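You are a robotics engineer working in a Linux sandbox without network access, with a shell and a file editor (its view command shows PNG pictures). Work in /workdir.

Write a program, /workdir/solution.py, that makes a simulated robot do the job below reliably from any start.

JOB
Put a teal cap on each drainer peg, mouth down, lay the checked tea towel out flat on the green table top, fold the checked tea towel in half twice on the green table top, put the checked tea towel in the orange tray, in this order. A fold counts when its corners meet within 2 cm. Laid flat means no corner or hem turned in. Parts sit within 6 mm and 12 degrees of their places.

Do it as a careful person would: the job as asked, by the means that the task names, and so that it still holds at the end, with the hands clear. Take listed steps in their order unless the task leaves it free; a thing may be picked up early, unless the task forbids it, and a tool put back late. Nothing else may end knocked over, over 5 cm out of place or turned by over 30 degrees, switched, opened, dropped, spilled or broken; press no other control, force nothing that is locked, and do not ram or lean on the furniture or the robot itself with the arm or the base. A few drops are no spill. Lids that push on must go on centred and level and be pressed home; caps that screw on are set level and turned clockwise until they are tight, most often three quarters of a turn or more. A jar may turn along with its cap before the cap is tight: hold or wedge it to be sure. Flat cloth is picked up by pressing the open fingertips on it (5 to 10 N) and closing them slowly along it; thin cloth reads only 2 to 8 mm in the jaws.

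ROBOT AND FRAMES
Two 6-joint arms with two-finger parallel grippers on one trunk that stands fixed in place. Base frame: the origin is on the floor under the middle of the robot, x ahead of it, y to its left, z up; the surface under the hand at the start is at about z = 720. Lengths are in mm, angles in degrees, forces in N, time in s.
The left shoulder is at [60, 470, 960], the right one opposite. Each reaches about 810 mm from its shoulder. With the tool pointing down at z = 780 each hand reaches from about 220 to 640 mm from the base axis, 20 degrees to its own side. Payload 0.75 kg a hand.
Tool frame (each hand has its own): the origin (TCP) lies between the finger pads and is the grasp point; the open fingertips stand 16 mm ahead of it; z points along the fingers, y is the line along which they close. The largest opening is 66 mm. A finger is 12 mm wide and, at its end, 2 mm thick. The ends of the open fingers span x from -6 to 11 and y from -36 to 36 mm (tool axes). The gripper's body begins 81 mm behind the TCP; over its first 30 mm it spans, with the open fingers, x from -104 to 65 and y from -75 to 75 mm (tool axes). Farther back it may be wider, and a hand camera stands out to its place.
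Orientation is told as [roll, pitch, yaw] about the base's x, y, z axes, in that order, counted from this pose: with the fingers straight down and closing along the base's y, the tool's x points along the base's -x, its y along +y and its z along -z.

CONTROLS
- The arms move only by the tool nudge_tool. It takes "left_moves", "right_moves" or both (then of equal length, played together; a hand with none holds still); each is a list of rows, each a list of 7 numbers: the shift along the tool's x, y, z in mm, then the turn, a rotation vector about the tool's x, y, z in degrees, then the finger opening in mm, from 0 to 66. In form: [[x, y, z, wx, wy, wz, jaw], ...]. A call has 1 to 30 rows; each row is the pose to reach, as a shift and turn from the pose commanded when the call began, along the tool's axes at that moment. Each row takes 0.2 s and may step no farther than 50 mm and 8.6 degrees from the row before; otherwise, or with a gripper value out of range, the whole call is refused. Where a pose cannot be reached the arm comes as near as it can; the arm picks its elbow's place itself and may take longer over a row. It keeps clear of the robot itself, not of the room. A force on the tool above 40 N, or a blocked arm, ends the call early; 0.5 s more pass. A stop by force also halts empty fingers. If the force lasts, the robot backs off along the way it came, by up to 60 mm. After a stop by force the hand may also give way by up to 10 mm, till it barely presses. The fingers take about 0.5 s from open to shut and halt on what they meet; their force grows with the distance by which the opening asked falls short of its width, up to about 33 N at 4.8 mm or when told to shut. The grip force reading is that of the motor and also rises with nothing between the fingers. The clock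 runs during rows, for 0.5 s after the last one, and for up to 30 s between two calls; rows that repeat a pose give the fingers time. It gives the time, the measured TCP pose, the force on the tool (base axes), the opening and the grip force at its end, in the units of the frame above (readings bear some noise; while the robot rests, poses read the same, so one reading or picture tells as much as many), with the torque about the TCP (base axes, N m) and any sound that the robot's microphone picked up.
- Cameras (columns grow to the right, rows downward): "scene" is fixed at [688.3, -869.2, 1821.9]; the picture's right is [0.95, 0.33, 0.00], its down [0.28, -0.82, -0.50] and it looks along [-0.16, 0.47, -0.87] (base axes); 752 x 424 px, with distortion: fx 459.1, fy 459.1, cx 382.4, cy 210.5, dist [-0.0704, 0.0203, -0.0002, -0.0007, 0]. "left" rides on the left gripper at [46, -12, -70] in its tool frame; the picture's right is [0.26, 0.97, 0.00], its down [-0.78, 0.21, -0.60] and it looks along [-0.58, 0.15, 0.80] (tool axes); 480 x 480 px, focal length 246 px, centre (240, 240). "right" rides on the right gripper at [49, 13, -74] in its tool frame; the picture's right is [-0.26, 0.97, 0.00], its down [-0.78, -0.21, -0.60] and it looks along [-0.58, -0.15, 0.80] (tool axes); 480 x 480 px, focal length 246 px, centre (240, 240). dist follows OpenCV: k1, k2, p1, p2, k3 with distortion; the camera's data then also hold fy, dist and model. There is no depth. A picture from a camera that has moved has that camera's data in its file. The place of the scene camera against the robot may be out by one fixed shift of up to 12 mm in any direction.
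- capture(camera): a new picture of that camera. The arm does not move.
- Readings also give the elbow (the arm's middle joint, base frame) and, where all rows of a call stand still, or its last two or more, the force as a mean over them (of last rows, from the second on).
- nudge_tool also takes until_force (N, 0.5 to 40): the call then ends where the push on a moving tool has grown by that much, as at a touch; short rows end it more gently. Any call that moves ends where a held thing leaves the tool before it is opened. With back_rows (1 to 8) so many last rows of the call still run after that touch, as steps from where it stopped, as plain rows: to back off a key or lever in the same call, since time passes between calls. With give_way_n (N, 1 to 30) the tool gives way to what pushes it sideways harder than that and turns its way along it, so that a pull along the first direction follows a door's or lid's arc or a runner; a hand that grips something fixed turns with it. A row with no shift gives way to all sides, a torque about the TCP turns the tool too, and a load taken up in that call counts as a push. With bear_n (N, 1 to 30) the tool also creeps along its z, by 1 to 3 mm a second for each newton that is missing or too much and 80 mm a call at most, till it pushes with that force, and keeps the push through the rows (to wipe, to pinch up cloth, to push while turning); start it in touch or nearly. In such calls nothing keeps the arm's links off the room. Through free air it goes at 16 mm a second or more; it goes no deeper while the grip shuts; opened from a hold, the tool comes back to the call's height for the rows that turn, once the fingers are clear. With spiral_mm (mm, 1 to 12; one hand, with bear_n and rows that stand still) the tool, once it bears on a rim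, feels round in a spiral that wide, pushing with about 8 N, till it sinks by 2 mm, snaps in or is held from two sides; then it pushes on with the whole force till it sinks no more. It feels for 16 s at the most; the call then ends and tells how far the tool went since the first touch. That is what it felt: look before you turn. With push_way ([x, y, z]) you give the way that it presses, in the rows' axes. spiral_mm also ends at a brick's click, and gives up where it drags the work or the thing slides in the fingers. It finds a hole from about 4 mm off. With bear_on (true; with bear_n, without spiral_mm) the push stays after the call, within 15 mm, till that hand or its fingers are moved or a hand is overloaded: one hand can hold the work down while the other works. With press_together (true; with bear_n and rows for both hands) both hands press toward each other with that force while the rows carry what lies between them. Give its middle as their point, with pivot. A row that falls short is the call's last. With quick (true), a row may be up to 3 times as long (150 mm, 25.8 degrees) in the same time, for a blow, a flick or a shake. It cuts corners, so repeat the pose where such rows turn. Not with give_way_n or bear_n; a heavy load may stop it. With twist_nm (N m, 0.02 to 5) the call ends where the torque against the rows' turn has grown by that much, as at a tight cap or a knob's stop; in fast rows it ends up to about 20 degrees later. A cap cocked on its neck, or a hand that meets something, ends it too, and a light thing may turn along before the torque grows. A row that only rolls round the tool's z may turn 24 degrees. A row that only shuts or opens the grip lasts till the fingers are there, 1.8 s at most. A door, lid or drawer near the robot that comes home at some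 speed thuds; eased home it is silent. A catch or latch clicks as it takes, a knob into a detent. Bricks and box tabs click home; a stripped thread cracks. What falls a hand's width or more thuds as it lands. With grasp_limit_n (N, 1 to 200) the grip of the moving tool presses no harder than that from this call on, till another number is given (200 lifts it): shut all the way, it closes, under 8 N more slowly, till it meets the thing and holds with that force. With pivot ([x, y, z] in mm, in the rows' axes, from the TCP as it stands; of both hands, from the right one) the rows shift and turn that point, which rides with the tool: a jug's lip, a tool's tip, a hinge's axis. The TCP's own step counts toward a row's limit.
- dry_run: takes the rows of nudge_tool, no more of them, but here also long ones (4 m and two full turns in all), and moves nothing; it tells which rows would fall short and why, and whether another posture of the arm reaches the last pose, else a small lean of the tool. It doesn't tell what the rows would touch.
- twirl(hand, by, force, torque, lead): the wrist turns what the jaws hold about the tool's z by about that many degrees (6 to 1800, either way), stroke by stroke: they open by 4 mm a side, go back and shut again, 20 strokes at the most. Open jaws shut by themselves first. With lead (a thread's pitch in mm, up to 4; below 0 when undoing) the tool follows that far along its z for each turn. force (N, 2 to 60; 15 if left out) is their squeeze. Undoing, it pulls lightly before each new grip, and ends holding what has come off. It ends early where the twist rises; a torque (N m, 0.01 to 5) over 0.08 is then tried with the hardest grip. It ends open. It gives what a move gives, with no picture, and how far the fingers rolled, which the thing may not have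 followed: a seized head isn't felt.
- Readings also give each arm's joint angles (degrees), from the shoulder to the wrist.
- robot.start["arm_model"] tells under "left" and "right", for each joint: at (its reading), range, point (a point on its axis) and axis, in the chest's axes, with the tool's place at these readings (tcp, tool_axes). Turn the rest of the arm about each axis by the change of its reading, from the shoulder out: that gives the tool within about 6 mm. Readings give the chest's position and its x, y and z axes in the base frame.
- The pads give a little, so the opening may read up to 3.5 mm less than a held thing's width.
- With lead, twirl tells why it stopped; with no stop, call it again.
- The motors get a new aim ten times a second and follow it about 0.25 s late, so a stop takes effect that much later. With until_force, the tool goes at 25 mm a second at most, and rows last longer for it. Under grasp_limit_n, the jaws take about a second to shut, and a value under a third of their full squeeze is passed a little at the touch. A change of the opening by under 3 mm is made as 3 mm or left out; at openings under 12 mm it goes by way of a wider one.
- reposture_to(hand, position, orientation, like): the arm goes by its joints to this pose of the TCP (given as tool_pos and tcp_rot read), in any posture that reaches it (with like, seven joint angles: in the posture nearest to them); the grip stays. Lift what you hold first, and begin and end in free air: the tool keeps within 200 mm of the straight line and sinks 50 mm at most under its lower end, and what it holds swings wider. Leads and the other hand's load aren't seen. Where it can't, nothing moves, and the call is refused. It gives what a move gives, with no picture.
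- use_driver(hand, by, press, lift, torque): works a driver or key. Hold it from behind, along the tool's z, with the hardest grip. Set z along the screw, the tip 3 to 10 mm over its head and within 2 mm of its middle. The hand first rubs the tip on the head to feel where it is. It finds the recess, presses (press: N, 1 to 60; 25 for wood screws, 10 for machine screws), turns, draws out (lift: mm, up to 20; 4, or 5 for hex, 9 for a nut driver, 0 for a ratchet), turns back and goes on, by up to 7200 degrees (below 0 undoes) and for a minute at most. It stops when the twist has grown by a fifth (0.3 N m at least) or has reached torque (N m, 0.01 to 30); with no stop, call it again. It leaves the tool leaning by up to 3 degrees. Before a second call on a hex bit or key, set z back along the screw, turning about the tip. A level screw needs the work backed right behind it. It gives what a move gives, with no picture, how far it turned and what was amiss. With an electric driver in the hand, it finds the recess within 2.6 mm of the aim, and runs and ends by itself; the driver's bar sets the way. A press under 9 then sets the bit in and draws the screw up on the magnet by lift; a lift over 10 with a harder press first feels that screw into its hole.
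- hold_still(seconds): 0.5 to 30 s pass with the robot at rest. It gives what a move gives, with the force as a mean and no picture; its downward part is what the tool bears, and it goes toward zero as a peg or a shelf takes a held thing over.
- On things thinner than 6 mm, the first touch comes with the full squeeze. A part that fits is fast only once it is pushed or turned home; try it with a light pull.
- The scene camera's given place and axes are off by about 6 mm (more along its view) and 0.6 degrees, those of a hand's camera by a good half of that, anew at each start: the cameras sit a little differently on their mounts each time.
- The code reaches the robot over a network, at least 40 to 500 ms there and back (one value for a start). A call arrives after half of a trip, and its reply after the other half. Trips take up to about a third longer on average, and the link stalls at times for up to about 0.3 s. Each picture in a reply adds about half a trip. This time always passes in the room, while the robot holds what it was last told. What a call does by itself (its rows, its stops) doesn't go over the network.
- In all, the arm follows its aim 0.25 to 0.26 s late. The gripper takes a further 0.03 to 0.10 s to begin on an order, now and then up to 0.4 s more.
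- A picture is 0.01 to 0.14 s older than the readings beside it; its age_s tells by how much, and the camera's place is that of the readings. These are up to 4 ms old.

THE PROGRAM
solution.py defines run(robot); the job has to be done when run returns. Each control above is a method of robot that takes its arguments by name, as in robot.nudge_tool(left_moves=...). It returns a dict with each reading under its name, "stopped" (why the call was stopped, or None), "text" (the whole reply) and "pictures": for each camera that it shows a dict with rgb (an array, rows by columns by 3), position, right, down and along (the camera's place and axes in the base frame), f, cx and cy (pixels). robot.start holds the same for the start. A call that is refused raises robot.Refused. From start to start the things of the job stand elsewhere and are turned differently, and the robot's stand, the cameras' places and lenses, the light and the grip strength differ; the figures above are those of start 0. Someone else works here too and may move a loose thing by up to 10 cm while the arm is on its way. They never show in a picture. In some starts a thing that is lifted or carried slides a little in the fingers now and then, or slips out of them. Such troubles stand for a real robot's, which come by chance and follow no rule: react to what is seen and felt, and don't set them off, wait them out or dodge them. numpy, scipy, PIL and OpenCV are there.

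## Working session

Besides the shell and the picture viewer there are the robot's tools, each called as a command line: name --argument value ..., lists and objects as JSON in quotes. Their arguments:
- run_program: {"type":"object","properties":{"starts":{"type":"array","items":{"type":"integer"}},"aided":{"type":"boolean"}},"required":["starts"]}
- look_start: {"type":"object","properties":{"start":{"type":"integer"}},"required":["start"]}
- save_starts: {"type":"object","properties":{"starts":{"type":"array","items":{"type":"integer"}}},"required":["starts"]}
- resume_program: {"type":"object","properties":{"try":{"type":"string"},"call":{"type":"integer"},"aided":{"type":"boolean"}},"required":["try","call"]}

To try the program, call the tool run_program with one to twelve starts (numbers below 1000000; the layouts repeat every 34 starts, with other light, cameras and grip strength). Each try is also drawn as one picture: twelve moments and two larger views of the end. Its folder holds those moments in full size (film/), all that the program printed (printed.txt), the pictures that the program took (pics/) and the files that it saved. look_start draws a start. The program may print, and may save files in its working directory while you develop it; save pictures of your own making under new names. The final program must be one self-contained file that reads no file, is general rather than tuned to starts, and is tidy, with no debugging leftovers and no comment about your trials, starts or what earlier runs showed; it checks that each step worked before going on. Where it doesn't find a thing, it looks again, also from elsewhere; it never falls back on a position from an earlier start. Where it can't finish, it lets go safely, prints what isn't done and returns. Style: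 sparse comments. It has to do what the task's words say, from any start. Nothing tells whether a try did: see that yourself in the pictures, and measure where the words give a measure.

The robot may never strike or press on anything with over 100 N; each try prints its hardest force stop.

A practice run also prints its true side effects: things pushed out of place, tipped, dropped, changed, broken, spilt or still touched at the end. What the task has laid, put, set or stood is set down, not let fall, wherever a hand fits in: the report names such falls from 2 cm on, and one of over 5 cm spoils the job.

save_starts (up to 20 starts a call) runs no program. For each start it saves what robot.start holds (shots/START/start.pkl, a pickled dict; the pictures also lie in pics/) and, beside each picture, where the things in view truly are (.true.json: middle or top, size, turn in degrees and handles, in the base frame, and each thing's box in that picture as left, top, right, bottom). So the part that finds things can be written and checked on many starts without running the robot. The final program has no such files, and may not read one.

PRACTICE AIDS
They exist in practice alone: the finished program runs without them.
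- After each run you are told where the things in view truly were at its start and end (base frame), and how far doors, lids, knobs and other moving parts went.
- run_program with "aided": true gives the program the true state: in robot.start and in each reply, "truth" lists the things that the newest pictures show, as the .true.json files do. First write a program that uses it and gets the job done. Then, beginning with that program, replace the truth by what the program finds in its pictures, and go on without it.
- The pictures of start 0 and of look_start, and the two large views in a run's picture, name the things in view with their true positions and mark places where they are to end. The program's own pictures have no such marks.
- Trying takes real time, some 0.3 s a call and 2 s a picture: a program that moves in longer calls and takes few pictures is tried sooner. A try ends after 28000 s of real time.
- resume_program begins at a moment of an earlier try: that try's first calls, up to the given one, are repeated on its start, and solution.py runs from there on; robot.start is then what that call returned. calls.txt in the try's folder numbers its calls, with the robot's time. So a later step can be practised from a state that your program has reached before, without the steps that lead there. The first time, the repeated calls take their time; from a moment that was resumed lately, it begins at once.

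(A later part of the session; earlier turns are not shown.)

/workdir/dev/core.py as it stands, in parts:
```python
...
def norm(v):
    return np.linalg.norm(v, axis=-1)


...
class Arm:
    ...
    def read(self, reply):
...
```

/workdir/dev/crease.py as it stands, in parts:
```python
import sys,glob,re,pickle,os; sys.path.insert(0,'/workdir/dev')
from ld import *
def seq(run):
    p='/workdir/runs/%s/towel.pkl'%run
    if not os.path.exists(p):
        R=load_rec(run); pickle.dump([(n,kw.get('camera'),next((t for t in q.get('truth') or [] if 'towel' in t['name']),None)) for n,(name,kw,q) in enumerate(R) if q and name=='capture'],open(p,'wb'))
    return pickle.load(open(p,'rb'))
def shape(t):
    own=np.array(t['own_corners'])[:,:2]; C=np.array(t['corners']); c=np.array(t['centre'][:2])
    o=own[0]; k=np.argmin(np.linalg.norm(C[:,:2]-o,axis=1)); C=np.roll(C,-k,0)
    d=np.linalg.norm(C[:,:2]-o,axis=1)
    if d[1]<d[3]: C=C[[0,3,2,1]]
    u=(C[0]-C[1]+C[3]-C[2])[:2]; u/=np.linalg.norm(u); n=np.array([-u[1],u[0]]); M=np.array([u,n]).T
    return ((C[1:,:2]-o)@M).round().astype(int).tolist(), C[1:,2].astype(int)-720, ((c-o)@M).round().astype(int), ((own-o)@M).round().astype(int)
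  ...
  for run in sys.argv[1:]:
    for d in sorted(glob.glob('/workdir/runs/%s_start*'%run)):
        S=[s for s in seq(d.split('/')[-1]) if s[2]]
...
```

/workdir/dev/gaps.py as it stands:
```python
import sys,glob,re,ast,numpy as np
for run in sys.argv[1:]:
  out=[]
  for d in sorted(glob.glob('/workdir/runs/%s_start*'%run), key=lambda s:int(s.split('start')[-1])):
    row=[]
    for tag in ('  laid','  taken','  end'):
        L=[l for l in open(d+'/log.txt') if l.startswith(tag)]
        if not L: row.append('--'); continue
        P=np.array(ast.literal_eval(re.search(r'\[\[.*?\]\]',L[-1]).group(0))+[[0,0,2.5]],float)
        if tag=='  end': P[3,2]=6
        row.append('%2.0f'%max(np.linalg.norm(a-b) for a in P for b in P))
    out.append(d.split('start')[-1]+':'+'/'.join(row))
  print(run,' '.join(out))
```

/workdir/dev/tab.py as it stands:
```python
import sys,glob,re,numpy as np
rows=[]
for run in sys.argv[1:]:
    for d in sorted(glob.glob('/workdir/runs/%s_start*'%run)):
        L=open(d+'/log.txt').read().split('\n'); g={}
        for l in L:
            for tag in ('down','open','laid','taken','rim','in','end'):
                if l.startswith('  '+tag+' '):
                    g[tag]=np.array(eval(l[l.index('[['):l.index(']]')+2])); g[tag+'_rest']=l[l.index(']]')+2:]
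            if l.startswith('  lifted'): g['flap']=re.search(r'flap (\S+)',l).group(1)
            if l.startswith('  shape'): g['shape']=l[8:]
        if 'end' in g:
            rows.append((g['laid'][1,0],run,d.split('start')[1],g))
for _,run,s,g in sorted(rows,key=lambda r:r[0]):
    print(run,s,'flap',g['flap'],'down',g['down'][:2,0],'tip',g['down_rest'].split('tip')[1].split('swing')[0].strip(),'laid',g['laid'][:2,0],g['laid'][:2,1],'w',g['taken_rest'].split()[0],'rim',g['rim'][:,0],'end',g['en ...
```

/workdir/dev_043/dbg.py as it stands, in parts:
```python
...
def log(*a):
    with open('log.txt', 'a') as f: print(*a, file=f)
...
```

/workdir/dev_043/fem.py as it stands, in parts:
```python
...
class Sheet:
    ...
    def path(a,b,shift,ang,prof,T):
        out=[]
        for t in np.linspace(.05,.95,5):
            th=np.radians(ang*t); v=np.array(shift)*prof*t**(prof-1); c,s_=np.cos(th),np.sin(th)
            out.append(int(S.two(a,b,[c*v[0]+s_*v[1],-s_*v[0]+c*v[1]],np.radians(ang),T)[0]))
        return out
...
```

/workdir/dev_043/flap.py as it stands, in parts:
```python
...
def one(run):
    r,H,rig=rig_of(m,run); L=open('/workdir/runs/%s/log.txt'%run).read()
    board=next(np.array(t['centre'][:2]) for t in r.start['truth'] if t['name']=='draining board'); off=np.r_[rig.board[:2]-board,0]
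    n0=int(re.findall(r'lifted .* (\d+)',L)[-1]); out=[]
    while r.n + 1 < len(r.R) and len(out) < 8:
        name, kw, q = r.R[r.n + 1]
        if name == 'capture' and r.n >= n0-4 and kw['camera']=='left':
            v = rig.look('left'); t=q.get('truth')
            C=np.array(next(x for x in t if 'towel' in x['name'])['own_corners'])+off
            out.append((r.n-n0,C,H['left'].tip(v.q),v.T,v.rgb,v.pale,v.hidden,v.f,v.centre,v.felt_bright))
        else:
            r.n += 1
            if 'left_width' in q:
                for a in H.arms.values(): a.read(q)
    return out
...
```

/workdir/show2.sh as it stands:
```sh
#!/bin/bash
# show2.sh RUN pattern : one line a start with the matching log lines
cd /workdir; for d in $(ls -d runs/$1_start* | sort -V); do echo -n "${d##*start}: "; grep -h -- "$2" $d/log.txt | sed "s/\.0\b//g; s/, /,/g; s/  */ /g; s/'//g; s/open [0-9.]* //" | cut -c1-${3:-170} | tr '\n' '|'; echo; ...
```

run_program --starts '[236,237,238,239,240,241,242,243,244,245,246,247]' --aided true

```text
start 236: the program ran to its end; ended at 313 s after 203 calls; force stops 0; side effects: none; picture: runs/062_start236/film.png
truly, at the start (base frame, mm): teal bottle cap middle [335.0, -518.0, 734.0], turned -90.0 degrees; teal bottle cap middle [325.0, -459.0, 734.0], turned -40.0 degrees; teal bottle cap middle [335.0, -400.0, 734.0], turned 10.0 degrees; teal bottle cap middle [325.0, -341.0, 734.0], turned 60.0 degrees; teal bottle cap middle [335.0, -282.0, 734.0], turned 110.0 degrees; checked tea towel middle [463.0, 194.0, 721.0], its own corners [[230.0, 24.0, 715.0], [691.0, 43.0, 722.0], [690.0, 359.0, 721.0], [229.0, 340.0, 715.0]], 100% lying open; green table top top [548.0, -200.0, 720.0], turned -90.0 degrees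; orange tray top [613.0, -400.0, 724.0], turned 0.0 degrees; draining board middle [378.0, -400.0, 724.0], turned 0.0 degrees; cap drainer middle [420.0, -400.0, 746.0], turned 0.0 degrees; orange tray middle [613.0, -400.0, 735.0], turned 0.0 degrees
truly, at the end (base frame, mm): teal bottle cap middle [335.0, -518.0, 734.0], turned -90.0 degrees; teal bottle cap middle [325.0, -459.0, 734.0], turned -40.0 degrees; teal bottle cap middle [335.0, -400.0, 734.0], turned 10.0 degrees; teal bottle cap middle [325.0, -341.0, 734.0], turned 60.0 degrees; teal bottle cap middle [335.0, -282.0, 734.0], turned 110.0 degrees; checked tea towel middle [615.0, -417.0, 728.0], its own corners [[537.0, -304.0, 725.0], [537.0, -313.0, 728.0], [534.0, -307.0, 729.0], [536.0, -321.0, 725.0]], 26% lying open; green table top top [548.0, -200.0, 720.0], turned -90.0 degrees; orange tray top [613.0, -400.0, 724.0], turned 0.0 degrees; cap drainer middle [420.0, -400.0, 746.0], turned 0.0 degrees; orange tray middle [613.0, -400.0, 735.0], turned 0.0 degrees; draining board middle [378.0, -400.0, 724.0], turned 0.0 degrees; folded yellow t-shirt middle [471.0, -688.0, 751.0], turned -89.0 degrees; folded yellow t-shirt middle [469.0, -685.0, 730.0], turned -91.0 degrees
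The job is done.

start 237: the program ran to its end; ended at 372 s after 202 calls; force stops 0; side effects: none; picture: runs/062_start237/film.png
truly, at the start (base frame, mm): teal bottle cap middle [335.0, -518.0, 734.0], turned -90.0 degrees; teal bottle cap middle [325.0, -459.0, 734.0], turned -40.0 degrees; teal bottle cap middle [335.0, -400.0, 734.0], turned 10.0 degrees; teal bottle cap middle [325.0, -341.0, 734.0], turned 60.0 degrees; teal bottle cap middle [335.0, -282.0, 734.0], turned 110.0 degrees; checked tea towel middle [462.0, 138.0, 720.0], its own corners [[219.0, 21.0, 683.0], [654.0, -58.0, 722.0], [718.0, 252.0, 721.0], [262.0, 330.0, 721.0]], 100% lying open; green table top top [548.0, -200.0, 720.0], turned -90.0 degrees; orange tray top [613.0, -400.0, 724.0], turned 0.0 degrees; cap drainer middle [420.0, -400.0, 746.0], turned 0.0 degrees; draining board middle [378.0, -400.0, 724.0], turned 0.0 degrees; folded yellow t-shirt middle [471.0, -688.0, 751.0], turned -89.0 degrees; folded yellow t-shirt middle [469.0, -685.0, 730.0], turned -91.0 degrees; orange tray middle [613.0, -400.0, 735.0], turned 0.0 degrees
truly, at the end (base frame, mm): teal bottle cap middle [335.0, -518.0, 734.0], turned -90.0 degrees; teal bottle cap middle [325.0, -459.0, 734.0], turned -40.0 degrees; teal bottle cap middle [335.0, -400.0, 734.0], turned 10.0 degrees; teal bottle cap middle [325.0, -341.0, 734.0], turned 60.0 degrees; teal bottle cap middle [335.0, -282.0, 734.0], turned 110.0 degrees; checked tea towel middle [609.0, -414.0, 728.0], its own corners [[538.0, -295.0, 727.0], [530.0, -310.0, 728.0], [527.0, -308.0, 730.0], [538.0, -304.0, 725.0]], 27% lying open; green table top top [548.0, -200.0, 720.0], turned -90.0 degrees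; orange tray top [613.0, -400.0, 724.0], turned 0.0 degrees; cap drainer middle [420.0, -400.0, 746.0], turned 0.0 degrees; orange tray middle [613.0, -400.0, 735.0], turned 0.0 degrees; draining board middle [378.0, -400.0, 724.0], turned 0.0 degrees; folded yellow t-shirt middle [471.0, -688.0, 751.0], turned -89.0 degrees; folded yellow t-shirt middle [469.0, -685.0, 730.0], turned -91.0 degrees
The job is done.

start 238: the program ran to its end; ended at 424 s after 209 calls; force stops 0; side effects: none; picture: runs/062_start238/film.png
truly, at the start (base frame, mm): teal bottle cap middle [335.0, -518.0, 734.0], turned -90.0 degrees; teal bottle cap middle [325.0, -459.0, 734.0], turned -40.0 degrees; teal bottle cap middle [335.0, -400.0, 734.0], turned 10.0 degrees; teal bottle cap middle [325.0, -341.0, 734.0], turned 60.0 degrees; teal bottle cap middle [335.0, -282.0, 734.0], turned 110.0 degrees; checked tea towel middle [448.0, 188.0, 720.0], its own corners [[234.0, -5.0, 716.0], [691.0, 61.0, 722.0], [657.0, 376.0, 721.0], [230.0, 308.0, 678.0]], 100% lying open; orange tray top [613.0, -400.0, 724.0], turned 0.0 degrees; cap drainer middle [420.0, -400.0, 746.0], turned 0.0 degrees; draining board middle [378.0, -400.0, 724.0], turned 0.0 degrees; orange tray middle [613.0, -400.0, 735.0], turned 0.0 degrees; folded yellow t-shirt middle [471.0, -688.0, 751.0], turned -89.0 degrees; folded yellow t-shirt middle [469.0, -685.0, 730.0], turned -91.0 degrees
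truly, at the end (base frame, mm): teal bottle cap middle [335.0, -518.0, 734.0], turned -90.0 degrees; teal bottle cap middle [325.0, -459.0, 734.0], turned -40.0 degrees; teal bottle cap middle [335.0, -400.0, 734.0], turned 10.0 degrees; teal bottle cap middle [325.0, -341.0, 734.0], turned 60.0 degrees; teal bottle cap middle [335.0, -282.0, 734.0], turned 110.0 degrees; checked tea towel middle [617.0, -422.0, 728.0], its own corners [[546.0, -302.0, 726.0], [544.0, -315.0, 728.0], [539.0, -312.0, 730.0], [545.0, -317.0, 725.0]], 27% lying open; green table top top [548.0, -200.0, 720.0], turned -90.0 degrees; orange tray top [613.0, -400.0, 724.0], turned 0.0 degrees; cap drainer middle [420.0, -400.0, 746.0], turned 0.0 degrees; orange tray middle [613.0, -400.0, 735.0], turned 0.0 degrees; draining board middle [378.0, -400.0, 724.0], turned 0.0 degrees; folded yellow t-shirt middle [471.0, -688.0, 751.0], turned -89.0 degrees; folded yellow t-shirt middle [469.0, -685.0, 730.0], turned -91.0 degrees
The job is done.

start 239: the program ran to its end; ended at 346 s after 212 calls; force stops 0; side effects: none; picture: runs/062_start239/film.png
truly, at the start (base frame, mm): teal bottle cap middle [285.0, -468.0, 734.0], turned -90.0 degrees; teal bottle cap middle [275.0, -409.0, 734.0], turned -40.0 degrees; teal bottle cap middle [285.0, -350.0, 734.0], turned 10.0 degrees; teal bottle cap middle [275.0, -291.0, 734.0], turned 60.0 degrees; teal bottle cap middle [285.0, -232.0, 734.0], turned 110.0 degrees; checked tea towel middle [418.0, 239.0, 720.0], its own corners [[165.0, 168.0, 673.0], [573.0, 13.0, 722.0], [690.0, 307.0, 721.0], [254.0, 462.0, 721.0]], 100% lying open; green table top top [498.0, -150.0, 720.0], turned -90.0 degrees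; orange tray top [563.0, -350.0, 724.0], turned 0.0 degrees; cap drainer middle [370.0, -350.0, 746.0], turned 0.0 degrees; draining board middle [328.0, -350.0, 724.0], turned 0.0 degrees; orange tray middle [563.0, -350.0, 735.0], turned 0.0 degrees; folded yellow t-shirt middle [421.0, -638.0, 751.0], turned -89.0 degrees; folded yellow t-shirt middle [419.0, -635.0, 730.0], turned -91.0 degrees
truly, at the end (base frame, mm): teal bottle cap middle [285.0, -468.0, 734.0], turned -90.0 degrees; teal bottle cap middle [275.0, -409.0, 734.0], turned -40.0 degrees; teal bottle cap middle [285.0, -350.0, 734.0], turned 10.0 degrees; teal bottle cap middle [275.0, -291.0, 734.0], turned 60.0 degrees; teal bottle cap middle [285.0, -232.0, 734.0], turned 110.0 degrees; checked tea towel middle [559.0, -355.0, 728.0], its own corners [[484.0, -233.0, 726.0], [481.0, -256.0, 727.0], [479.0, -251.0, 728.0], [482.0, -248.0, 725.0]], 27% lying open; green table top top [498.0, -150.0, 720.0], turned -90.0 degrees; orange tray top [563.0, -350.0, 724.0], turned 0.0 degrees; cap drainer middle [370.0, -350.0, 746.0], turned 0.0 degrees; orange tray middle [563.0, -350.0, 735.0], turned 0.0 degrees; draining board middle [328.0, -350.0, 724.0], turned 0.0 degrees; folded yellow t-shirt middle [421.0, -638.0, 751.0], turned -89.0 degrees; folded yellow t-shirt middle [419.0, -635.0, 730.0], turned -91.0 degrees
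The job is done.

start 240: the program ran to its end; ended at 369 s after 220 calls; force stops 0; side effects: none; picture: runs/062_start240/film.png
truly, at the start (base frame, mm): teal bottle cap middle [285.0, -468.0, 734.0], turned -90.0 degrees; teal bottle cap middle [275.0, -409.0, 734.0], turned -40.0 degrees; teal bottle cap middle [285.0, -350.0, 734.0], turned 10.0 degrees; teal bottle cap middle [275.0, -291.0, 734.0], turned 60.0 degrees; teal bottle cap middle [285.0, -232.0, 734.0], turned 110.0 degrees; checked tea towel middle [403.0, 267.0, 720.0], its own corners [[173.0, 186.0, 658.0], [566.0, 47.0, 722.0], [672.0, 345.0, 721.0], [231.0, 474.0, 698.0]], 100% lying open; green table top top [498.0, -150.0, 720.0], turned -90.0 degrees; orange tray top [563.0, -350.0, 724.0], turned 0.0 degrees; cap drainer middle [370.0, -350.0, 746.0], turned 0.0 degrees; draining board middle [328.0, -350.0, 724.0], turned 0.0 degrees; folded yellow t-shirt middle [421.0, -638.0, 751.0], turned -89.0 degrees; orange tray middle [563.0, -350.0, 735.0], turned 0.0 degrees; folded yellow t-shirt middle [419.0, -635.0, 730.0], turned -91.0 degrees
truly, at the end (base frame, mm): teal bottle cap middle [285.0, -468.0, 734.0], turned -90.0 degrees; teal bottle cap middle [275.0, -409.0, 734.0], turned -40.0 degrees; teal bottle cap middle [285.0, -350.0, 734.0], turned 10.0 degrees; teal bottle cap middle [275.0, -291.0, 734.0], turned 60.0 degrees; teal bottle cap middle [285.0, -232.0, 734.0], turned 110.0 degrees; checked tea towel middle [563.0, -367.0, 729.0], its own corners [[491.0, -248.0, 725.0], [482.0, -268.0, 727.0], [487.0, -256.0, 729.0], [489.0, -265.0, 725.0]], 26% lying open; green table top top [498.0, -150.0, 720.0], turned -90.0 degrees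; orange tray top [563.0, -351.0, 724.0], turned 0.0 degrees; cap drainer middle [370.0, -350.0, 746.0], turned 0.0 degrees; orange tray middle [563.0, -351.0, 735.0], turned 0.0 degrees; draining board middle [328.0, -350.0, 724.0], turned 0.0 degrees; folded yellow t-shirt middle [421.0, -638.0, 751.0], turned -89.0 degrees; folded yellow t-shirt middle [419.0, -635.0, 730.0], turned -91.0 degrees
The job is done.

start 241: the program ran to its end; ended at 410 s after 228 calls; force stops 0; side effects: none; picture: runs/062_start241/film.png
truly, at the start (base frame, mm): teal bottle cap middle [285.0, -468.0, 734.0], turned -90.0 degrees; teal bottle cap middle [275.0, -409.0, 734.0], turned -40.0 degrees; teal bottle cap middle [285.0, -350.0, 734.0], turned 10.0 degrees; teal bottle cap middle [275.0, -291.0, 734.0], turned 60.0 degrees; teal bottle cap middle [285.0, -232.0, 734.0], turned 110.0 degrees; checked tea towel middle [449.0, 200.0, 721.0], its own corners [[204.0, 46.0, 721.0], [667.0, 34.0, 722.0], [687.0, 350.0, 721.0], [224.0, 362.0, 721.0]], 100% lying open; green table top top [498.0, -150.0, 720.0], turned -90.0 degrees; orange tray top [563.0, -350.0, 724.0], turned 0.0 degrees; cap drainer middle [370.0, -350.0, 746.0], turned 0.0 degrees; draining board middle [328.0, -350.0, 724.0], turned 0.0 degrees; folded yellow t-shirt middle [421.0, -638.0, 751.0], turned -89.0 degrees; folded yellow t-shirt middle [419.0, -635.0, 730.0], turned -91.0 degrees; orange tray middle [563.0, -350.0, 735.0], turned 0.0 degrees
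truly, at the end (base frame, mm): teal bottle cap middle [285.0, -468.0, 734.0], turned -90.0 degrees; teal bottle cap middle [275.0, -409.0, 734.0], turned -40.0 degrees; teal bottle cap middle [285.0, -350.0, 734.0], turned 10.0 degrees; teal bottle cap middle [275.0, -291.0, 734.0], turned 60.0 degrees; teal bottle cap middle [285.0, -232.0, 734.0], turned 110.0 degrees; checked tea towel middle [411.0, 50.0, 725.0], its own corners [[544.0, 74.0, 721.0], [526.0, 117.0, 721.0], [534.0, 113.0, 721.0], [533.0, 79.0, 721.0]], 29% lying open; green table top top [498.0, -150.0, 720.0], turned -90.0 degrees; orange tray top [563.0, -350.0, 724.0], turned 0.0 degrees; cap drainer middle [370.0, -350.0, 746.0], turned 0.0 degrees; draining board middle [328.0, -350.0, 724.0], turned 0.0 degrees; folded yellow t-shirt middle [421.0, -638.0, 751.0], turned -89.0 degrees; folded yellow t-shirt middle [419.0, -635.0, 730.0], turned -91.0 degrees; orange tray middle [563.0, -350.0, 735.0], turned 0.0 degrees
Not done: fold it in half again; put it in the tray (the second fold has not come out).

start 242: the program ran to its end; ended at 360 s after 218 calls; force stops 0; side effects: none; picture: runs/062_start242/film.png
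truly, at the start (base frame, mm): teal bottle cap middle [285.0, -468.0, 734.0], turned -90.0 degrees; teal bottle cap middle [275.0, -409.0, 734.0], turned -40.0 degrees; teal bottle cap middle [285.0, -350.0, 734.0], turned 10.0 degrees; teal bottle cap middle [275.0, -291.0, 734.0], turned 60.0 degrees; teal bottle cap middle [285.0, -232.0, 734.0], turned 110.0 degrees; checked tea towel middle [380.0, 229.0, 718.0], its own corners [[182.0, 112.0, 643.0], [569.0, 32.0, 722.0], [635.0, 342.0, 721.0], [182.0, 421.0, 712.0]], 97% lying open; green table top top [498.0, -150.0, 720.0], turned -90.0 degrees; orange tray top [563.0, -350.0, 724.0], turned 0.0 degrees; cap drainer middle [370.0, -350.0, 746.0], turned 0.0 degrees; draining board middle [328.0, -350.0, 724.0], turned 0.0 degrees; orange tray middle [563.0, -350.0, 735.0], turned 0.0 degrees; folded yellow t-shirt middle [421.0, -638.0, 751.0], turned -89.0 degrees; folded yellow t-shirt middle [419.0, -635.0, 730.0], turned -91.0 degrees
truly, at the end (base frame, mm): teal bottle cap middle [285.0, -468.0, 734.0], turned -90.0 degrees; teal bottle cap middle [275.0, -409.0, 734.0], turned -40.0 degrees; teal bottle cap middle [285.0, -350.0, 734.0], turned 10.0 degrees; teal bottle cap middle [275.0, -291.0, 734.0], turned 60.0 degrees; teal bottle cap middle [285.0, -232.0, 734.0], turned 110.0 degrees; checked tea towel middle [559.0, -367.0, 729.0], its own corners [[471.0, -255.0, 727.0], [480.0, -271.0, 728.0], [477.0, -264.0, 729.0], [473.0, -265.0, 725.0]], 27% lying open; green table top top [498.0, -150.0, 720.0], turned -90.0 degrees; orange tray top [563.0, -353.0, 724.0], turned 0.0 degrees; cap drainer middle [370.0, -350.0, 746.0], turned 0.0 degrees; orange tray middle [563.0, -353.0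, 735.0], turned 0.0 degrees; draining board middle [328.0, -350.0, 724.0], turned 0.0 degrees; folded yellow t-shirt middle [421.0, -638.0, 751.0], turned -89.0 degrees; folded yellow t-shirt middle [419.0, -635.0, 730.0], turned -91.0 degrees
The job is done.

start 243: the program ran to its end; ended at 370 s after 216 calls; force stops 0; side effects: none; picture: runs/062_start243/film.png
truly, at the start (base frame, mm): teal bottle cap middle [335.0, -518.0, 734.0], turned -90.0 degrees; teal bottle cap middle [325.0, -459.0, 734.0], turned -40.0 degrees; teal bottle cap middle [335.0, -400.0, 734.0], turned 10.0 degrees; teal bottle cap middle [325.0, -341.0, 734.0], turned 60.0 degrees; teal bottle cap middle [335.0, -282.0, 734.0], turned 110.0 degrees; checked tea towel middle [502.0, 169.0, 721.0], its own corners [[249.0, 29.0, 721.0], [710.0, -9.0, 722.0], [748.0, 305.0, 721.0], [286.0, 343.0, 721.0]], 100% lying open; green table top top [548.0, -200.0, 720.0], turned -90.0 degrees; orange tray top [613.0, -400.0, 724.0], turned 0.0 degrees; draining board middle [378.0, -400.0, 724.0], turned 0.0 degrees; cap drainer middle [420.0, -400.0, 746.0], turned 0.0 degrees; folded yellow t-shirt middle [471.0, -688.0, 751.0], turned -89.0 degrees; folded yellow t-shirt middle [469.0, -685.0, 730.0], turned -91.0 degrees; orange tray middle [613.0, -400.0, 735.0], turned 0.0 degrees
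truly, at the end (base frame, mm): teal bottle cap middle [335.0, -518.0, 734.0], turned -90.0 degrees; teal bottle cap middle [325.0, -459.0, 734.0], turned -40.0 degrees; teal bottle cap middle [335.0, -400.0, 734.0], turned 10.0 degrees; teal bottle cap middle [325.0, -341.0, 734.0], turned 60.0 degrees; teal bottle cap middle [335.0, -282.0, 734.0], turned 110.0 degrees; checked tea towel middle [619.0, -414.0, 729.0], its own corners [[547.0, -290.0, 726.0], [550.0, -311.0, 728.0], [544.0, -308.0, 730.0], [545.0, -302.0, 725.0]], 27% lying open; green table top top [548.0, -200.0, 720.0], turned -90.0 degrees; orange tray top [613.0, -400.0, 724.0], turned 0.0 degrees; cap drainer middle [420.0, -400.0, 746.0], turned 0.0 degrees; orange tray middle [613.0, -400.0, 735.0], turned 0.0 degrees; draining board middle [378.0, -400.0, 724.0], turned 0.0 degrees; folded yellow t-shirt middle [471.0, -688.0, 751.0], turned -89.0 degrees; folded yellow t-shirt middle [469.0, -685.0, 730.0], turned -91.0 degrees
The job is done.

start 244: the program ran to its end; ended at 372 s after 195 calls; force stops 0; side effects: none; picture: runs/062_start244/film.png
truly, at the start (base frame, mm): teal bottle cap middle [335.0, -518.0, 734.0], turned -90.0 degrees; teal bottle cap middle [325.0, -459.0, 734.0], turned -40.0 degrees; teal bottle cap middle [335.0, -400.0, 734.0], turned 10.0 degrees; teal bottle cap middle [325.0, -341.0, 734.0], turned 60.0 degrees; teal bottle cap middle [335.0, -282.0, 734.0], turned 110.0 degrees; checked tea towel middle [449.0, 215.0, 719.0], its own corners [[224.0, 144.0, 651.0], [604.0, -11.0, 722.0], [721.0, 284.0, 721.0], [285.0, 425.0, 694.0]], 100% lying open; green table top top [548.0, -200.0, 720.0], turned -90.0 degrees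; orange tray top [613.0, -400.0, 724.0], turned 0.0 degrees; cap drainer middle [420.0, -400.0, 746.0], turned 0.0 degrees; draining board middle [378.0, -400.0, 724.0], turned 0.0 degrees; orange tray middle [613.0, -400.0, 735.0], turned 0.0 degrees; folded yellow t-shirt middle [471.0, -688.0, 751.0], turned -89.0 degrees; folded yellow t-shirt middle [469.0, -685.0, 730.0], turned -91.0 degrees
truly, at the end (base frame, mm): teal bottle cap middle [335.0, -518.0, 734.0], turned -90.0 degrees; teal bottle cap middle [325.0, -459.0, 734.0], turned -40.0 degrees; teal bottle cap middle [335.0, -400.0, 734.0], turned 10.0 degrees; teal bottle cap middle [325.0, -341.0, 734.0], turned 60.0 degrees; teal bottle cap middle [335.0, -282.0, 734.0], turned 110.0 degrees; checked tea towel middle [610.0, -408.0, 728.0], its own corners [[535.0, -288.0, 725.0], [536.0, -301.0, 728.0], [531.0, -299.0, 730.0], [534.0, -304.0, 725.0]], 26% lying open; green table top top [548.0, -200.0, 720.0], turned -90.0 degrees; orange tray top [613.0, -402.0, 724.0], turned 0.0 degrees; cap drainer middle [420.0, -400.0, 746.0], turned 0.0 degrees; orange tray middle [613.0, -402.0, 735.0], turned 0.0 degrees; draining board middle [378.0, -400.0, 724.0], turned 0.0 degrees; folded yellow t-shirt middle [471.0, -688.0, 751.0], turned -89.0 degrees; folded yellow t-shirt middle [469.0, -685.0, 730.0], turned -91.0 degrees
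The job is done.

start 245: the program ran to its end; ended at 349 s after 216 calls; force stops 0; side effects: none; picture: runs/062_start245/film.png
truly, at the start (base frame, mm): teal bottle cap middle [285.0, -468.0, 734.0], turned -90.0 degrees; teal bottle cap middle [275.0, -409.0, 734.0], turned -40.0 degrees; teal bottle cap middle [285.0, -350.0, 734.0], turned 10.0 degrees; teal bottle cap middle [275.0, -291.0, 734.0], turned 60.0 degrees; teal bottle cap middle [285.0, -232.0, 734.0], turned 110.0 degrees; checked tea towel middle [381.0, 223.0, 718.0], its own corners [[182.0, 94.0, 650.0], [579.0, 35.0, 722.0], [631.0, 348.0, 721.0], [179.0, 406.0, 704.0]], 98% lying open; green table top top [498.0, -150.0, 720.0], turned -90.0 degrees; orange tray top [563.0, -350.0, 724.0], turned 0.0 degrees; cap drainer middle [370.0, -350.0, 746.0], turned 0.0 degrees; draining board middle [328.0, -350.0, 724.0], turned 0.0 degrees; folded yellow t-shirt middle [421.0, -638.0, 751.0], turned -89.0 degrees; folded yellow t-shirt middle [419.0, -635.0, 730.0], turned -91.0 degrees; orange tray middle [563.0, -350.0, 735.0], turned 0.0 degrees
truly, at the end (base frame, mm): teal bottle cap middle [285.0, -468.0, 734.0], turned -90.0 degrees; teal bottle cap middle [275.0, -409.0, 734.0], turned -40.0 degrees; teal bottle cap middle [285.0, -350.0, 734.0], turned 10.0 degrees; teal bottle cap middle [275.0, -291.0, 734.0], turned 60.0 degrees; teal bottle cap middle [285.0, -232.0, 734.0], turned 110.0 degrees; checked tea towel middle [560.0, -371.0, 728.0], its own corners [[481.0, -257.0, 726.0], [476.0, -269.0, 728.0], [468.0, -270.0, 730.0], [482.0, -271.0, 725.0]], 27% lying open; green table top top [498.0, -150.0, 720.0], turned -90.0 degrees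; orange tray top [563.0, -350.0, 724.0], turned 0.0 degrees; cap drainer middle [370.0, -350.0, 746.0], turned 0.0 degrees; orange tray middle [563.0, -350.0, 735.0], turned 0.0 degrees; draining board middle [328.0, -350.0, 724.0], turned 0.0 degrees; folded yellow t-shirt middle [421.0, -638.0, 751.0], turned -89.0 degrees; folded yellow t-shirt middle [419.0, -635.0, 730.0], turned -91.0 degrees
The job is done.

start 246: the program ran to its end; ended at 409 s after 199 calls; force stops 0; side effects: none; picture: runs/062_start246/film.png
truly, at the start (base frame, mm): teal bottle cap middle [285.0, -468.0, 734.0], turned -90.0 degrees; teal bottle cap middle [275.0, -409.0, 734.0], turned -40.0 degrees; teal bottle cap middle [285.0, -350.0, 734.0], turned 10.0 degrees; teal bottle cap middle [275.0, -291.0, 734.0], turned 60.0 degrees; teal bottle cap middle [285.0, -232.0, 734.0], turned 110.0 degrees; checked tea towel middle [459.0, 216.0, 721.0], its own corners [[205.0, 77.0, 721.0], [666.0, 37.0, 722.0], [705.0, 351.0, 721.0], [244.0, 391.0, 721.0]], 100% lying open; green table top top [498.0, -150.0, 720.0], turned -90.0 degrees; orange tray top [563.0, -350.0, 724.0], turned 0.0 degrees; cap drainer middle [370.0, -350.0, 746.0], turned 0.0 degrees; draining board middle [328.0, -350.0, 724.0], turned 0.0 degrees; orange tray middle [563.0, -350.0, 735.0], turned 0.0 degrees; folded yellow t-shirt middle [421.0, -638.0, 751.0], turned -89.0 degrees; folded yellow t-shirt middle [419.0, -635.0, 730.0], turned -91.0 degrees
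truly, at the end (base frame, mm): teal bottle cap middle [285.0, -468.0, 734.0], turned -90.0 degrees; teal bottle cap middle [275.0, -409.0, 734.0], turned -40.0 degrees; teal bottle cap middle [285.0, -350.0, 734.0], turned 10.0 degrees; teal bottle cap middle [275.0, -291.0, 734.0], turned 60.0 degrees; teal bottle cap middle [285.0, -232.0, 734.0], turned 110.0 degrees; checked tea towel middle [560.0, -360.0, 728.0], its own corners [[490.0, -239.0, 726.0], [488.0, -253.0, 728.0], [482.0, -251.0, 730.0], [488.0, -251.0, 725.0]], 26% lying open; green table top top [498.0, -150.0, 720.0], turned -90.0 degrees; orange tray top [563.0, -350.0, 724.0], turned 0.0 degrees; cap drainer middle [370.0, -350.0, 746.0], turned 0.0 degrees; orange tray middle [563.0, -350.0, 735.0], turned 0.0 degrees; draining board middle [328.0, -350.0, 724.0], turned 0.0 degrees; folded yellow t-shirt middle [421.0, -638.0, 751.0], turned -89.0 degrees; folded yellow t-shirt middle [419.0, -635.0, 730.0], turned -91.0 degrees
The job is done.

start 247: the program ran to its end; ended at 316 s after 196 calls; force stops 0; side effects: none; picture: runs/062_start247/film.png
truly, at the start (base frame, mm): teal bottle cap middle [285.0, -468.0, 734.0], turned -90.0 degrees; teal bottle cap middle [275.0, -409.0, 734.0], turned -40.0 degrees; teal bottle cap middle [285.0, -350.0, 734.0], turned 10.0 degrees; teal bottle cap middle [275.0, -291.0, 734.0], turned 60.0 degrees; teal bottle cap middle [285.0, -232.0, 734.0], turned 110.0 degrees; checked tea towel middle [445.0, 199.0, 721.0], its own corners [[191.0, 60.0, 721.0], [652.0, 20.0, 722.0], [691.0, 334.0, 721.0], [230.0, 374.0, 721.0]], 100% lying open; green table top top [498.0, -150.0, 720.0], turned -90.0 degrees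; orange tray top [563.0, -350.0, 724.0], turned 0.0 degrees; cap drainer middle [370.0, -350.0, 746.0], turned 0.0 degrees; draining board middle [328.0, -350.0, 724.0], turned 0.0 degrees; orange tray middle [563.0, -350.0, 735.0], turned 0.0 degrees; folded yellow t-shirt middle [421.0, -638.0, 751.0], turned -89.0 degrees; folded yellow t-shirt middle [419.0, -635.0, 730.0], turned -91.0 degrees
truly, at the end (base frame, mm): teal bottle cap middle [285.0, -468.0, 734.0], turned -90.0 degrees; teal bottle cap middle [275.0, -409.0, 734.0], turned -40.0 degrees; teal bottle cap middle [285.0, -350.0, 734.0], turned 10.0 degrees; teal bottle cap middle [275.0, -291.0, 734.0], turned 60.0 degrees; teal bottle cap middle [285.0, -232.0, 734.0], turned 110.0 degrees; checked tea towel middle [565.0, -371.0, 729.0], its own corners [[485.0, -257.0, 726.0], [489.0, -266.0, 728.0], [481.0, -265.0, 729.0], [483.0, -271.0, 725.0]], 26% lying open; green table top top [498.0, -150.0, 720.0], turned -90.0 degrees; orange tray top [563.0, -350.0, 724.0], turned 0.0 degrees; cap drainer middle [370.0, -350.0, 746.0], turned 0.0 degrees; orange tray middle [563.0, -350.0, 735.0], turned 0.0 degrees; draining board middle [328.0, -350.0, 724.0], turned 0.0 degrees; folded yellow t-shirt middle [421.0, -638.0, 751.0], turned -89.0 degrees; folded yellow t-shirt middle [419.0, -635.0, 730.0], turned -91.0 degrees
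The job is done.
```

```bash
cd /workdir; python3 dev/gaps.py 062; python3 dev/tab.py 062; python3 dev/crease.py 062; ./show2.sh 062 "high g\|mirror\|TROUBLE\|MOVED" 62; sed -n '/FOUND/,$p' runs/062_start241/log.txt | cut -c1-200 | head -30
```

```text
062 236:19/18/17 237:17/16/17 238:15/13/15 239:14/14/23 240:22/21/22 241:47/--/-- 242:18/19/18 243:17/16/21 244:21/18/16 245:17/14/19 246:13/12/15 247:21/17/14
062 242 flap 34.2 down [  1 -21] tip [-35, -35] laid [ -1 -16] [-10  -9] w 2.9 rim [ -7 -15 -13] end [ -9 -16 -10] [-6 -9]
062 237 flap 30.2 down [ -2 -21] tip [-40, -26] laid [ -6 -15] [3 7] w 3.5 rim [ -9 -14 -12] end [-13 -15  -9] [11  8]
062 243 flap 30.4 down [ -1 -22] tip [-39, -30] laid [  0 -15] [-9 -5] w 11.2 rim [-14 -19 -12] end [-18 -21 -12] [ 3 -3]
062 239 flap 29.6 down [  1 -20] tip [-33, -31] laid [  0 -14] [-4 -2] w 2.6 rim [ -9 -16 -12] end [-18 -23 -15] [5 3]
062 244 flap 27.7 down [  1 -19] tip [-33, -32] laid [  4 -14] [-8  0] w 2.9 rim [ -7 -14 -15] end [-11 -13 -16] [ 4 -1]
062 238 flap 27.8 down [ -1 -18] tip [-29, -30] laid [  1 -13] [-4  0] w 3.6 rim [ -7 -14 -14] end [-10 -13 -15] [7 2]
062 246 flap 34.2 down [ -1 -17] tip [-44, -28] laid [ -4 -13] [1 0] w 3.6 rim [ -9 -12 -12] end [-12 -14 -12] [8 2]
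062 236 flap 23.7 down [ -1 -19] tip [-28, -31] laid [  5 -10] [-6 -2] w 8.2 rim [  3 -10 -14] end [ -3  -9 -17] [3 0]
062 240 flap 14.7 down [ -1 -22] tip [-18, -32] laid [  6 -10] [-5  4] w 2.5 rim [  2 -11 -14] end [ -8 -20 -17] [4 9]
062 245 flap 23.3 down [  4 -17] tip [-29, -30] laid [  4 -10] [-2  2] w 6.3 rim [ -9 -10 -12] end [-13 -12 -14] [13  5]
062 247 flap 32.5 down [ -1 -19] tip [-39, -35] laid [  4 -10] [-11  -5] w 6.5 rim [ -3  -9 -13] end [ -8  -9 -14] [ 4 -4]
062 241 crease L,R -239 -225 far R -17 z [ 9 11  1] mid -123 top 32.0 own [-20 -28] | later -239 -225 -123 | end [-20 -28] -239 -225 -123
062 239 crease L,R -229 -223 far R -6 z [18 19  1] mid -116 top 27.0 own [  0 -14] | later -229 -222 -115 | end [-18 -23] -241 -229 -122
062 243 crease L,R -229 -224 far R -6 z [18 15  2] mid -116 top 29.0 own [  0 -15] | later -229 -223 -116 | end [-18 -21] -237 -227 -121
062 237 crease L,R -234 -222 far R -7 z [16 18  1] mid -116 top 25.0 own [ -7 -15] | later -230 -217 -114 | end [-13 -15] -236 -224 -117
062 240 crease L,R -229 -212 far R -5 z [ 1 13  1] mid -112 top 32.0 own [  6 -10] | later -225 -211 -110 | end [ -8 -20] -232 -220 -118
062 242 crease L,R -230 -225 far R -4 z [18 19  2] mid -117 top 32.0 own [ -2 -16] | later -230 -224 -116 | end [ -9 -17] -234 -226 -118
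062 246 crease L,R -232 -221 far R -5 z [17 20  1] mid -116 top 26.0 own [ -4 -13] | later -231 -218 -114 | end [-12 -14] -239 -224 -118
062 244 crease L,R -229 -222 far R -1 z [ 2 24  1] mid -116 top 32.0 own [  4 -14] | later -227 -222 -116 | end [-11 -13] -236 -228 -120
062 245 crease L,R -227 -212 far R -5 z [ 1 13  1] mid -112 top 31.0 own [  4 -10] | later -229 -205 -111 | end [-12 -12] -238 -225 -119
062 238 crease L,R -227 -222 far R -2 z [ 1 21  2] mid -116 top 29.0 own [  0 -13] | later -225 -217 -114 | end [-10 -13] -237 -224 -118
062 247 crease L,R -227 -213 far R 0 z [ 2 12  2] mid -113 top 41.0 own [  4 -10] | later -224 -203 -111 | end [-8 -9] -237 -215 -117
062 236 crease L,R -228 -218 far R -2 z [1 5 1] mid -114 top 27.0 own [  5 -10] | later -225 -208 -110 | end [-3 -9] -233 -221 -115
236:  high guess [-6,6] found [-2,2] end [-3,-153]| mirror [31.6,34.7,110.2] {k: 1.5}|
237:  high guess [-2,-3] found [-5,4] end [-11,-158]| mirror [29.6,35,113.7] {k: 4.5}|
238:  high guess [6,6] found [0,-1] end [-9,-152]| mirror [31.2,33,112.3] {k: 1.5}|
239:  high guess [2,-3] found [-1,-1] end [-13,-154]| mirror [26.6,33.6,114.9] {k: 4.5}|
240:  high guess [-8,5] found [-1,0] end [-1,-155]| mirror [34.2,32.4,108.6] {k: 1.5}|
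241:  high guess [-14,32] found None end None| mirror [37.8,33,110.1] {k: 4.5}|TROUBLE 174 Traceback (most recent call last): | line 1569,in |TROUBLE 200 Traceback (most recent call last): | line 1569,in |TROUBLE 226 Traceback (most recent call last): | line 1569,in |
242:  high guess [6,-7] found [-1,-4] end [-8,-154]| mirror [24.9,33.9,110.4] {k: 1.5}|
243:  high guess [-2,0] found [-7,-7] end [-10,-154]| mirror [34.2,34.3,112.7] {k: 4.5}|
244:  high guess [-1,-1] found [-6,-8] end [-12,-158]| mirror [31,33.9,111.3] {k: 1.5}|
245:  high guess [-2,7] found [-5,6] end [-6,-152]| mirror [31.7,33.1,111.9] {k: 4.5}|
246:  high guess [-2,-1] found [-6,7] end [-15,-150]| mirror [26.1,34.6,118] {k: 1.5}|
247:  high guess [3,-3] found [-6,-9] end [-6,-155]| mirror [29.2,34.9,108.1] {k: 4.5}|
FOUND None theta -20 corner [-3, 0] bend [5, -155] [[0, 0, 1], [13, -1, 3]]
  scoop floor -0.6 miss [1.7, -0.1, 0.1] F [-4, -6, 5] [[0, 0, 1], [13, -1, 3]]
  scoop floor -0.6 miss [-1.2, -1.5, -7.8] F [3, 6, -8] [[0, 0, 1], [13, -1, 3]]
  crease [[-1, -1, 1], [13, -1, 3]] 2.0
  raised [[-1, -3, 1], [13, -3, 4]] 66.0
  lead [[-1, 0, 2], [-3, 1, 0], [-3, -5, -2]] [[57, -4, 37], [58, -9, 38]]
  clamped [[44, -1, 30], [50, -7, 30]] 2.3
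  lifted [[41, -5, 64], [46, -11, 64]] flap 16.8 [-14, 2, -28] 136
  high guess [-14, 32] found None end None
  mirror [37.8, 33.0, 110.1] {'k': 4.5}
  low was [-13, 32] found None u -19
  down [[-35, 18, 35], [-42, 16, 33], [-13, 0, 1]] tip [-33, 0] swing -1
  open [[-25, 23, 33], [-38, 26, 31], [-12, 1, 1]]
  laid [[-22, 34, 1], [-31, 35, 1], [-12, 1, 1]]
174 inspect at [534, 96, 1] [[10, -22, 0], [-8, 21, 0], [0, 17, 0], [-1, -17, 0]] open 0.29 top 32 max 47
174 folds None
TROUBLE 174 Traceback (most recent call last): | line 1569, in attempt | line 1482, in fold_again | <run_path>.Trouble: the second fold has not come out | 
188 inspect at [534, 96, 1] [[10, -22, 0], [-8, 21, 0], [0, 17, 0], [-1, -17, 0]] open 0.29 top 32 max 47
188 folds None
200 inspect at [534, 96, 1] [[10, -22, 0], [-8, 21, 0], [0, 17, 0], [-1, -17, 0]] open 0.29 top 32 max 47
200 folds None
TROUBLE 200 Traceback (most recent call last): | line 1569, in attempt | line 1482, in fold_again | <run_path>.Trouble: the second fold has not come out | 
214 inspect at [534, 96, 1] [[10, -22, 0], [-8, 21, 0], [0, 17, 0], [-1, -17, 0]] open 0.29 top 32 max 47
214 folds None
226 inspect at [534, 96, 1] [[10, -22, 0], [-8, 21, 0], [0, 17, 0], [-1, -17, 0]] open 0.29 top 32 max 47
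226 folds None
TROUBLE 226 Traceback (most recent call last): | line 1569, in attempt | line 1482, in fold_again | <run_path>.Trouble: the second fold has not come out | 
END 410.4 at [534, 96, 1] [[10, -22, 0], [-8, 21, 0], [0, 17, 0], [-1, -17, 0]] open 0.29 top 32 max 47
```

View /workdir/runs/062_start241/strip.jpg

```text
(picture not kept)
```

```bash
cd /workdir && cat > dev/ends.py <<'E'
import sys; sys.path.insert(0,'/workdir/dev')
from crease import *
def rel(P,o,u): return (np.array(P)[...,:2]-o[:2])@np.array([u,[-u[1],u[0]]]).T
for run in sys.argv[1:]:
  for d in sorted(glob.glob('/workdir/runs/%s_start*'%run)):
    L=open(d+'/log.txt').read(); S=[s for s in seq(d.split('/')[-1]) if s[2]]
    n=int(re.findall(r'lifted .* (\d+)\n',L)[-1]); F=re.findall(r'FOUND.*theta (\S+) corner (\[.*?\]) bend (\[.*?\])',L)[-1]
    th=float(F[0]); u=np.array([np.cos(np.radians(th)),np.sin(np.radians(th))])
    flat=[s for s in S if s[0]<n and s[1]=='scene'][-1][2]; own=np.array(flat['own_corners']); k=np.argsort(own[:,:2]@u); C=np.array(flat['corners'])
    near=rel(C,own[k[0]],u); bend=near[np.argmin(near@[1,1])]; farr=rel(C,own[k[3]],u); e0=farr[np.argmax(farr@[1,-1])]
    hi=[s for s in S if s[0]>n][0][2]; own=np.array(hi['own_corners']); R=rel(hi['corners'],own[k[3]],u); e1=R[np.argmin(np.linalg.norm(R-[-5,-153],axis=1))]
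    H=re.findall(r'high guess (\[.*?\]) found (None|\[.*?\]) end (None|\[.*?\])',L)[-1]
    m=re.findall(r'mirror (\[.*?\])',L)
    print(run,d.split('start')[1],'bend true',bend.round(),'seen',np.subtract(eval(F[2]),eval(F[1])),'| end true before',e0.round(),'high',e1.round(),'seen',H[1],H[2],'guess',H[0],m)
E
python3 dev/ends.py 062 060 | cut -c1-190
```

```text
062 236 bend true [   7. -152.] seen [   4 -150] | end true before [ -16. -156.] high [  -2. -156.] seen [-2, 2] [-3, -153] guess [-6, 6] ['[31.6, 34.7, 110.2]']
062 237 bend true [   0. -153.] seen [   3 -154] | end true before [ -18. -156.] high [  -8. -157.] seen [-5, 4] [-11, -158] guess [-2, -3] ['[29.6, 35.0, 113.7]']
062 238 bend true [   6. -155.] seen [   4 -152] | end true before [ -14. -157.] high [  -9. -157.] seen [0, -1] [-9, -152] guess [6, 6] ['[31.2, 33.0, 112.3]']
062 239 bend true [   6. -155.] seen [   3 -155] | end true before [ -16. -156.] high [ -10. -157.] seen [-1, -1] [-13, -154] guess [2, -3] ['[26.6, 33.6, 114.9]']
062 240 bend true [   9. -152.] seen [   6 -151] | end true before [ -15. -157.] high [  -2. -157.] seen [-1, 0] [-1, -155] guess [-8, 5] ['[34.2, 32.4, 108.6]']
062 241 bend true [   6. -155.] seen [   8 -155] | end true before [ -21. -155.] high [  -3. -156.] seen None None guess [-14, 32] ['[37.8, 33.0, 110.1]']
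062 242 bend true [   6. -150.] seen [   4 -148] | end true before [ -18. -156.] high [  -8. -157.] seen [-1, -4] [-8, -154] guess [6, -7] ['[24.9, 33.9, 110.4]']
062 243 bend true [   4. -156.] seen [   8 -157] | end true before [ -18. -156.] high [  -3. -157.] seen [-7, -7] [-10, -154] guess [-2, 0] ['[34.2, 34.3, 112.7]']
062 244 bend true [   9. -154.] seen [   9 -154] | end true before [ -21. -156.] high [  -9. -157.] seen [-6, -8] [-12, -158] guess [-1, -1] ['[31.0, 33.9, 111.3]']
062 245 bend true [   6. -155.] seen [   5 -157] | end true before [ -16. -157.] high [  -1. -158.] seen [-5, 6] [-6, -152] guess [-2, 7] ['[31.7, 33.1, 111.9]']
062 246 bend true [  -0. -157.] seen [   0 -155] | end true before [ -20. -155.] high [ -12. -155.] seen [-6, 7] [-15, -150] guess [-2, -1] ['[26.1, 34.6, 118.0]']
062 247 bend true [   2. -151.] seen [   3 -147] | end true before [ -15. -155.] high [  -3. -155.] seen [-6, -9] [-6, -155] guess [3, -3] ['[29.2, 34.9, 108.1]']
060 212 bend true [   3. -154.] seen [   2 -156] | end true before [ -17. -155.] high [  -7. -156.] seen [-8, 3] [-14, -148] guess [-1, -4] []
060 213 bend true [   5. -155.] seen [   3 -153] | end true before [ -15. -158.] high [  -5. -157.] seen [-5, -1] [-8, -154] guess [-3, -7] []
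060 214 bend true [   7. -156.] seen [   4 -153] | end true before [ -13. -157.] high [  -1. -158.] seen [-3, -1] [-6, -157] guess [2, -5] []
060 215 bend true [   3. -150.] seen [   3 -149] | end true before [ -16. -157.] high [  -9. -157.] seen [-3, -2] [-10, -153] guess [3, -1] []
060 216 bend true [   6. -155.] seen [   4 -153] | end true before [ -15. -157.] high [  -5. -157.] seen [-2, -5] [-6, -161] guess [2, -6] []
060 217 bend true [   3. -153.] seen [  -3 -150] | end true before [ -15. -158.] high [  -4. -158.] seen [2, 6] [-3, -160] guess [11, -7] []
060 218 bend true [   4. -154.] seen [   5 -152] | end true before [ -16. -157.] high [  -4. -157.] seen None None guess [-1, 6] []
060 219 bend true [   9. -156.] seen [   6 -157] | end true before [ -10. -157.] high [  -4. -156.] seen [-4, 1] [-9, -151] guess [2, 2] []
060 220 bend true [   5. -154.] seen [   6 -155] | end true before [ -15. -155.] high [  -4. -156.] seen None None guess [-3, 3] []
060 221 bend true [   7. -152.] seen [   6 -150] | end true before [ -14. -156.] high [  -3. -157.] seen None None guess [6, -16] []
060 222 bend true [   4. -153.] seen [   6 -152] | end true before [ -14. -156.] high [  -1. -158.] seen None None guess [9, -4] []
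060 223 bend true [   2. -154.] seen [   2 -149] | end true before [ -16. -155.] high [  -7. -156.] seen None None guess [-1, -6] []
```

```bash
cd /workdir && python3 dev/pics.py ls 062_start241 062_start240 | cut -c1-700; grep lifted runs/062_start240/log.txt;  grep -h "lead\|clamped" runs/062_start*/log.txt
```

```text
062_start241 22s 23l 24r 26s 27l 28r 35s 36l 37r 39s 40l 41r 43s 44l 45r 47s 48l 49r 51s 52l 53r 66s 67l 68r 70s 71l 72r 74s 75l 76r 78s 79l 80r 87s 88l 89r 91s 92l 93r 95s 96l 97r 99s 100l 101r 103l 104r 109r 111r 114r 121l 124l 126l 128l 131l 134l 136l 139l 140r 142l 143r 145l 156l 158l 160l 164s 165l 166r 168s 169l 170r 172s 173l 174r 178s 179l 180r 182s 183l 184r 186s 187l 188r 190s 191l 192r 194s 195l 196r 198s 199l 200r 204s 205l 206r 208s 209l 210r 212s 213l 214r 216s 217l 218r 220s 221l 222r 224s 225l 226r
062_start240 22s 23l 24r 26s 27l 28r 35s 36l 37r 39s 40l 41r 48s 49l 50r 52s 53l 54r 56s 57l 58r 60s 61l 62r 64s 65l 66r 76s 77l 78r 80s 81l 82r 84s 85l 86r 88s 89l 90r 97s 98l 99r 101s 102l 103r 105s 106l 107r 109s 110l 111r 113l 114r 122r 124r 127r 135l 138l 140l 142l 145l 148l 150l 153l 154r 156l 165l 167l 169l 173s 174l 175r 177r 178s 180s 181l 182r 184s 185l 186r 193s 194l 195r 198r 203r 205r 208r 209s 212r 214r 218r 219s 220r
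  lifted [[15, -2, 63], [28, -3, 70]] flap 14.7 [18, 4, -26] 150
  lead [[3, -1, 2], [-1, -1, 1], [-5, -2, -2]] [[8, 0, 18], [16, -7, 26]]
  clamped [[13, 2, 23], [25, -4, 31]] 3.0
  lead [[-1, 1, 2], [0, 0, 0], [-2, -1, -2]] [[5, 1, 18], [14, -2, 24]]
  clamped [[7, 2, 22], [19, -2, 34]] 2.3
  lead [[0, -1, 1], [-1, 1, 0], [-2, -1, -2]] [[6, 1, 18], [13, -5, 23]]
  clamped [[7, 1, 18], [17, -4, 30]] 2.4
  lead [[1, 0, 0], [-2, -1, -1], [-5, -3, -3]] [[5, 0, 18], [15, -6, 24]]
  clamped [[7, 1, 21], [19, -6, 31]] 2.6
  lead [[0, 0, 1], [-2, 0, -1], [-1, -2, -2]] [[17, 2, 26], [22, 0, 29]]
  clamped [[16, 2, 27], [29, 1, 33]] 2.8
  lead [[-1, 0, 2], [-3, 1, 0], [-3, -5, -2]] [[57, -4, 37], [58, -9, 38]]
  clamped [[44, -1, 30], [50, -7, 30]] 2.3
  lead [[-1, -1, 1], [0, 1, 0], [-2, 0, -2]] [[0, -3, 15], [11, -7, 20]]
  clamped [[1, -5, 22], [14, -7, 28]] 2.6
  lead [[0, -1, 3], [-1, 0, 2], [-3, -1, -2]] [[3, -3, 16], [14, -7, 22]]
  clamped [[7, -2, 21], [19, -7, 32]] 2.6
  lead [[0, 1, 0], [0, -1, 0], [-3, -1, -2]] [[7, 1, 21], [17, -3, 28]]
  clamped [[9, 4, 19], [22, -1, 33]] 2.4
  lead [[-1, 0, 1], [-1, 0, 1], [-3, -2, -2]] [[7, -1, 20], [16, -6, 26]]
  clamped [[10, 1, 25], [23, -5, 32]] 2.8
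  lead [[1, -1, 2], [0, 0, 0], [-2, -1, -2]] [[1, -4, 16], [10, -8, 21]]
  clamped [[3, -4, 24], [16, -7, 31]] 2.3
  lead [[0, -1, 1], [1, 0, 0], [-3, -1, -2]] [[1, -1, 17], [12, -3, 23]]
  clamped [[3, 0, 22], [16, -1, 31]] 2.6
```

```bash
cd /workdir && ROT=1 python3 dev/pics.py v/tr.png 7 290 0,0,480,480 062_start241:121,124,126,128,131,134,136 062_start240:135,138,140,142,145,148,150 062_start242:-17~-10; python3 dev/pics.py ls 062_start242 | cut -c300-700; grep lifted runs/062_start242/log.txt
```

```text
5l 161l 163l 165l 169s 170l 171r 173r 174s 176s 177l 178r 180s 181l 182r 189s 190l 191r 194r 201r 203r 206r 207s 210r 212r 216r 217s 218r
  lifted [[0, -8, 55], [13, -10, 62]] flap 34.2 [36, 4, -16] 149
```

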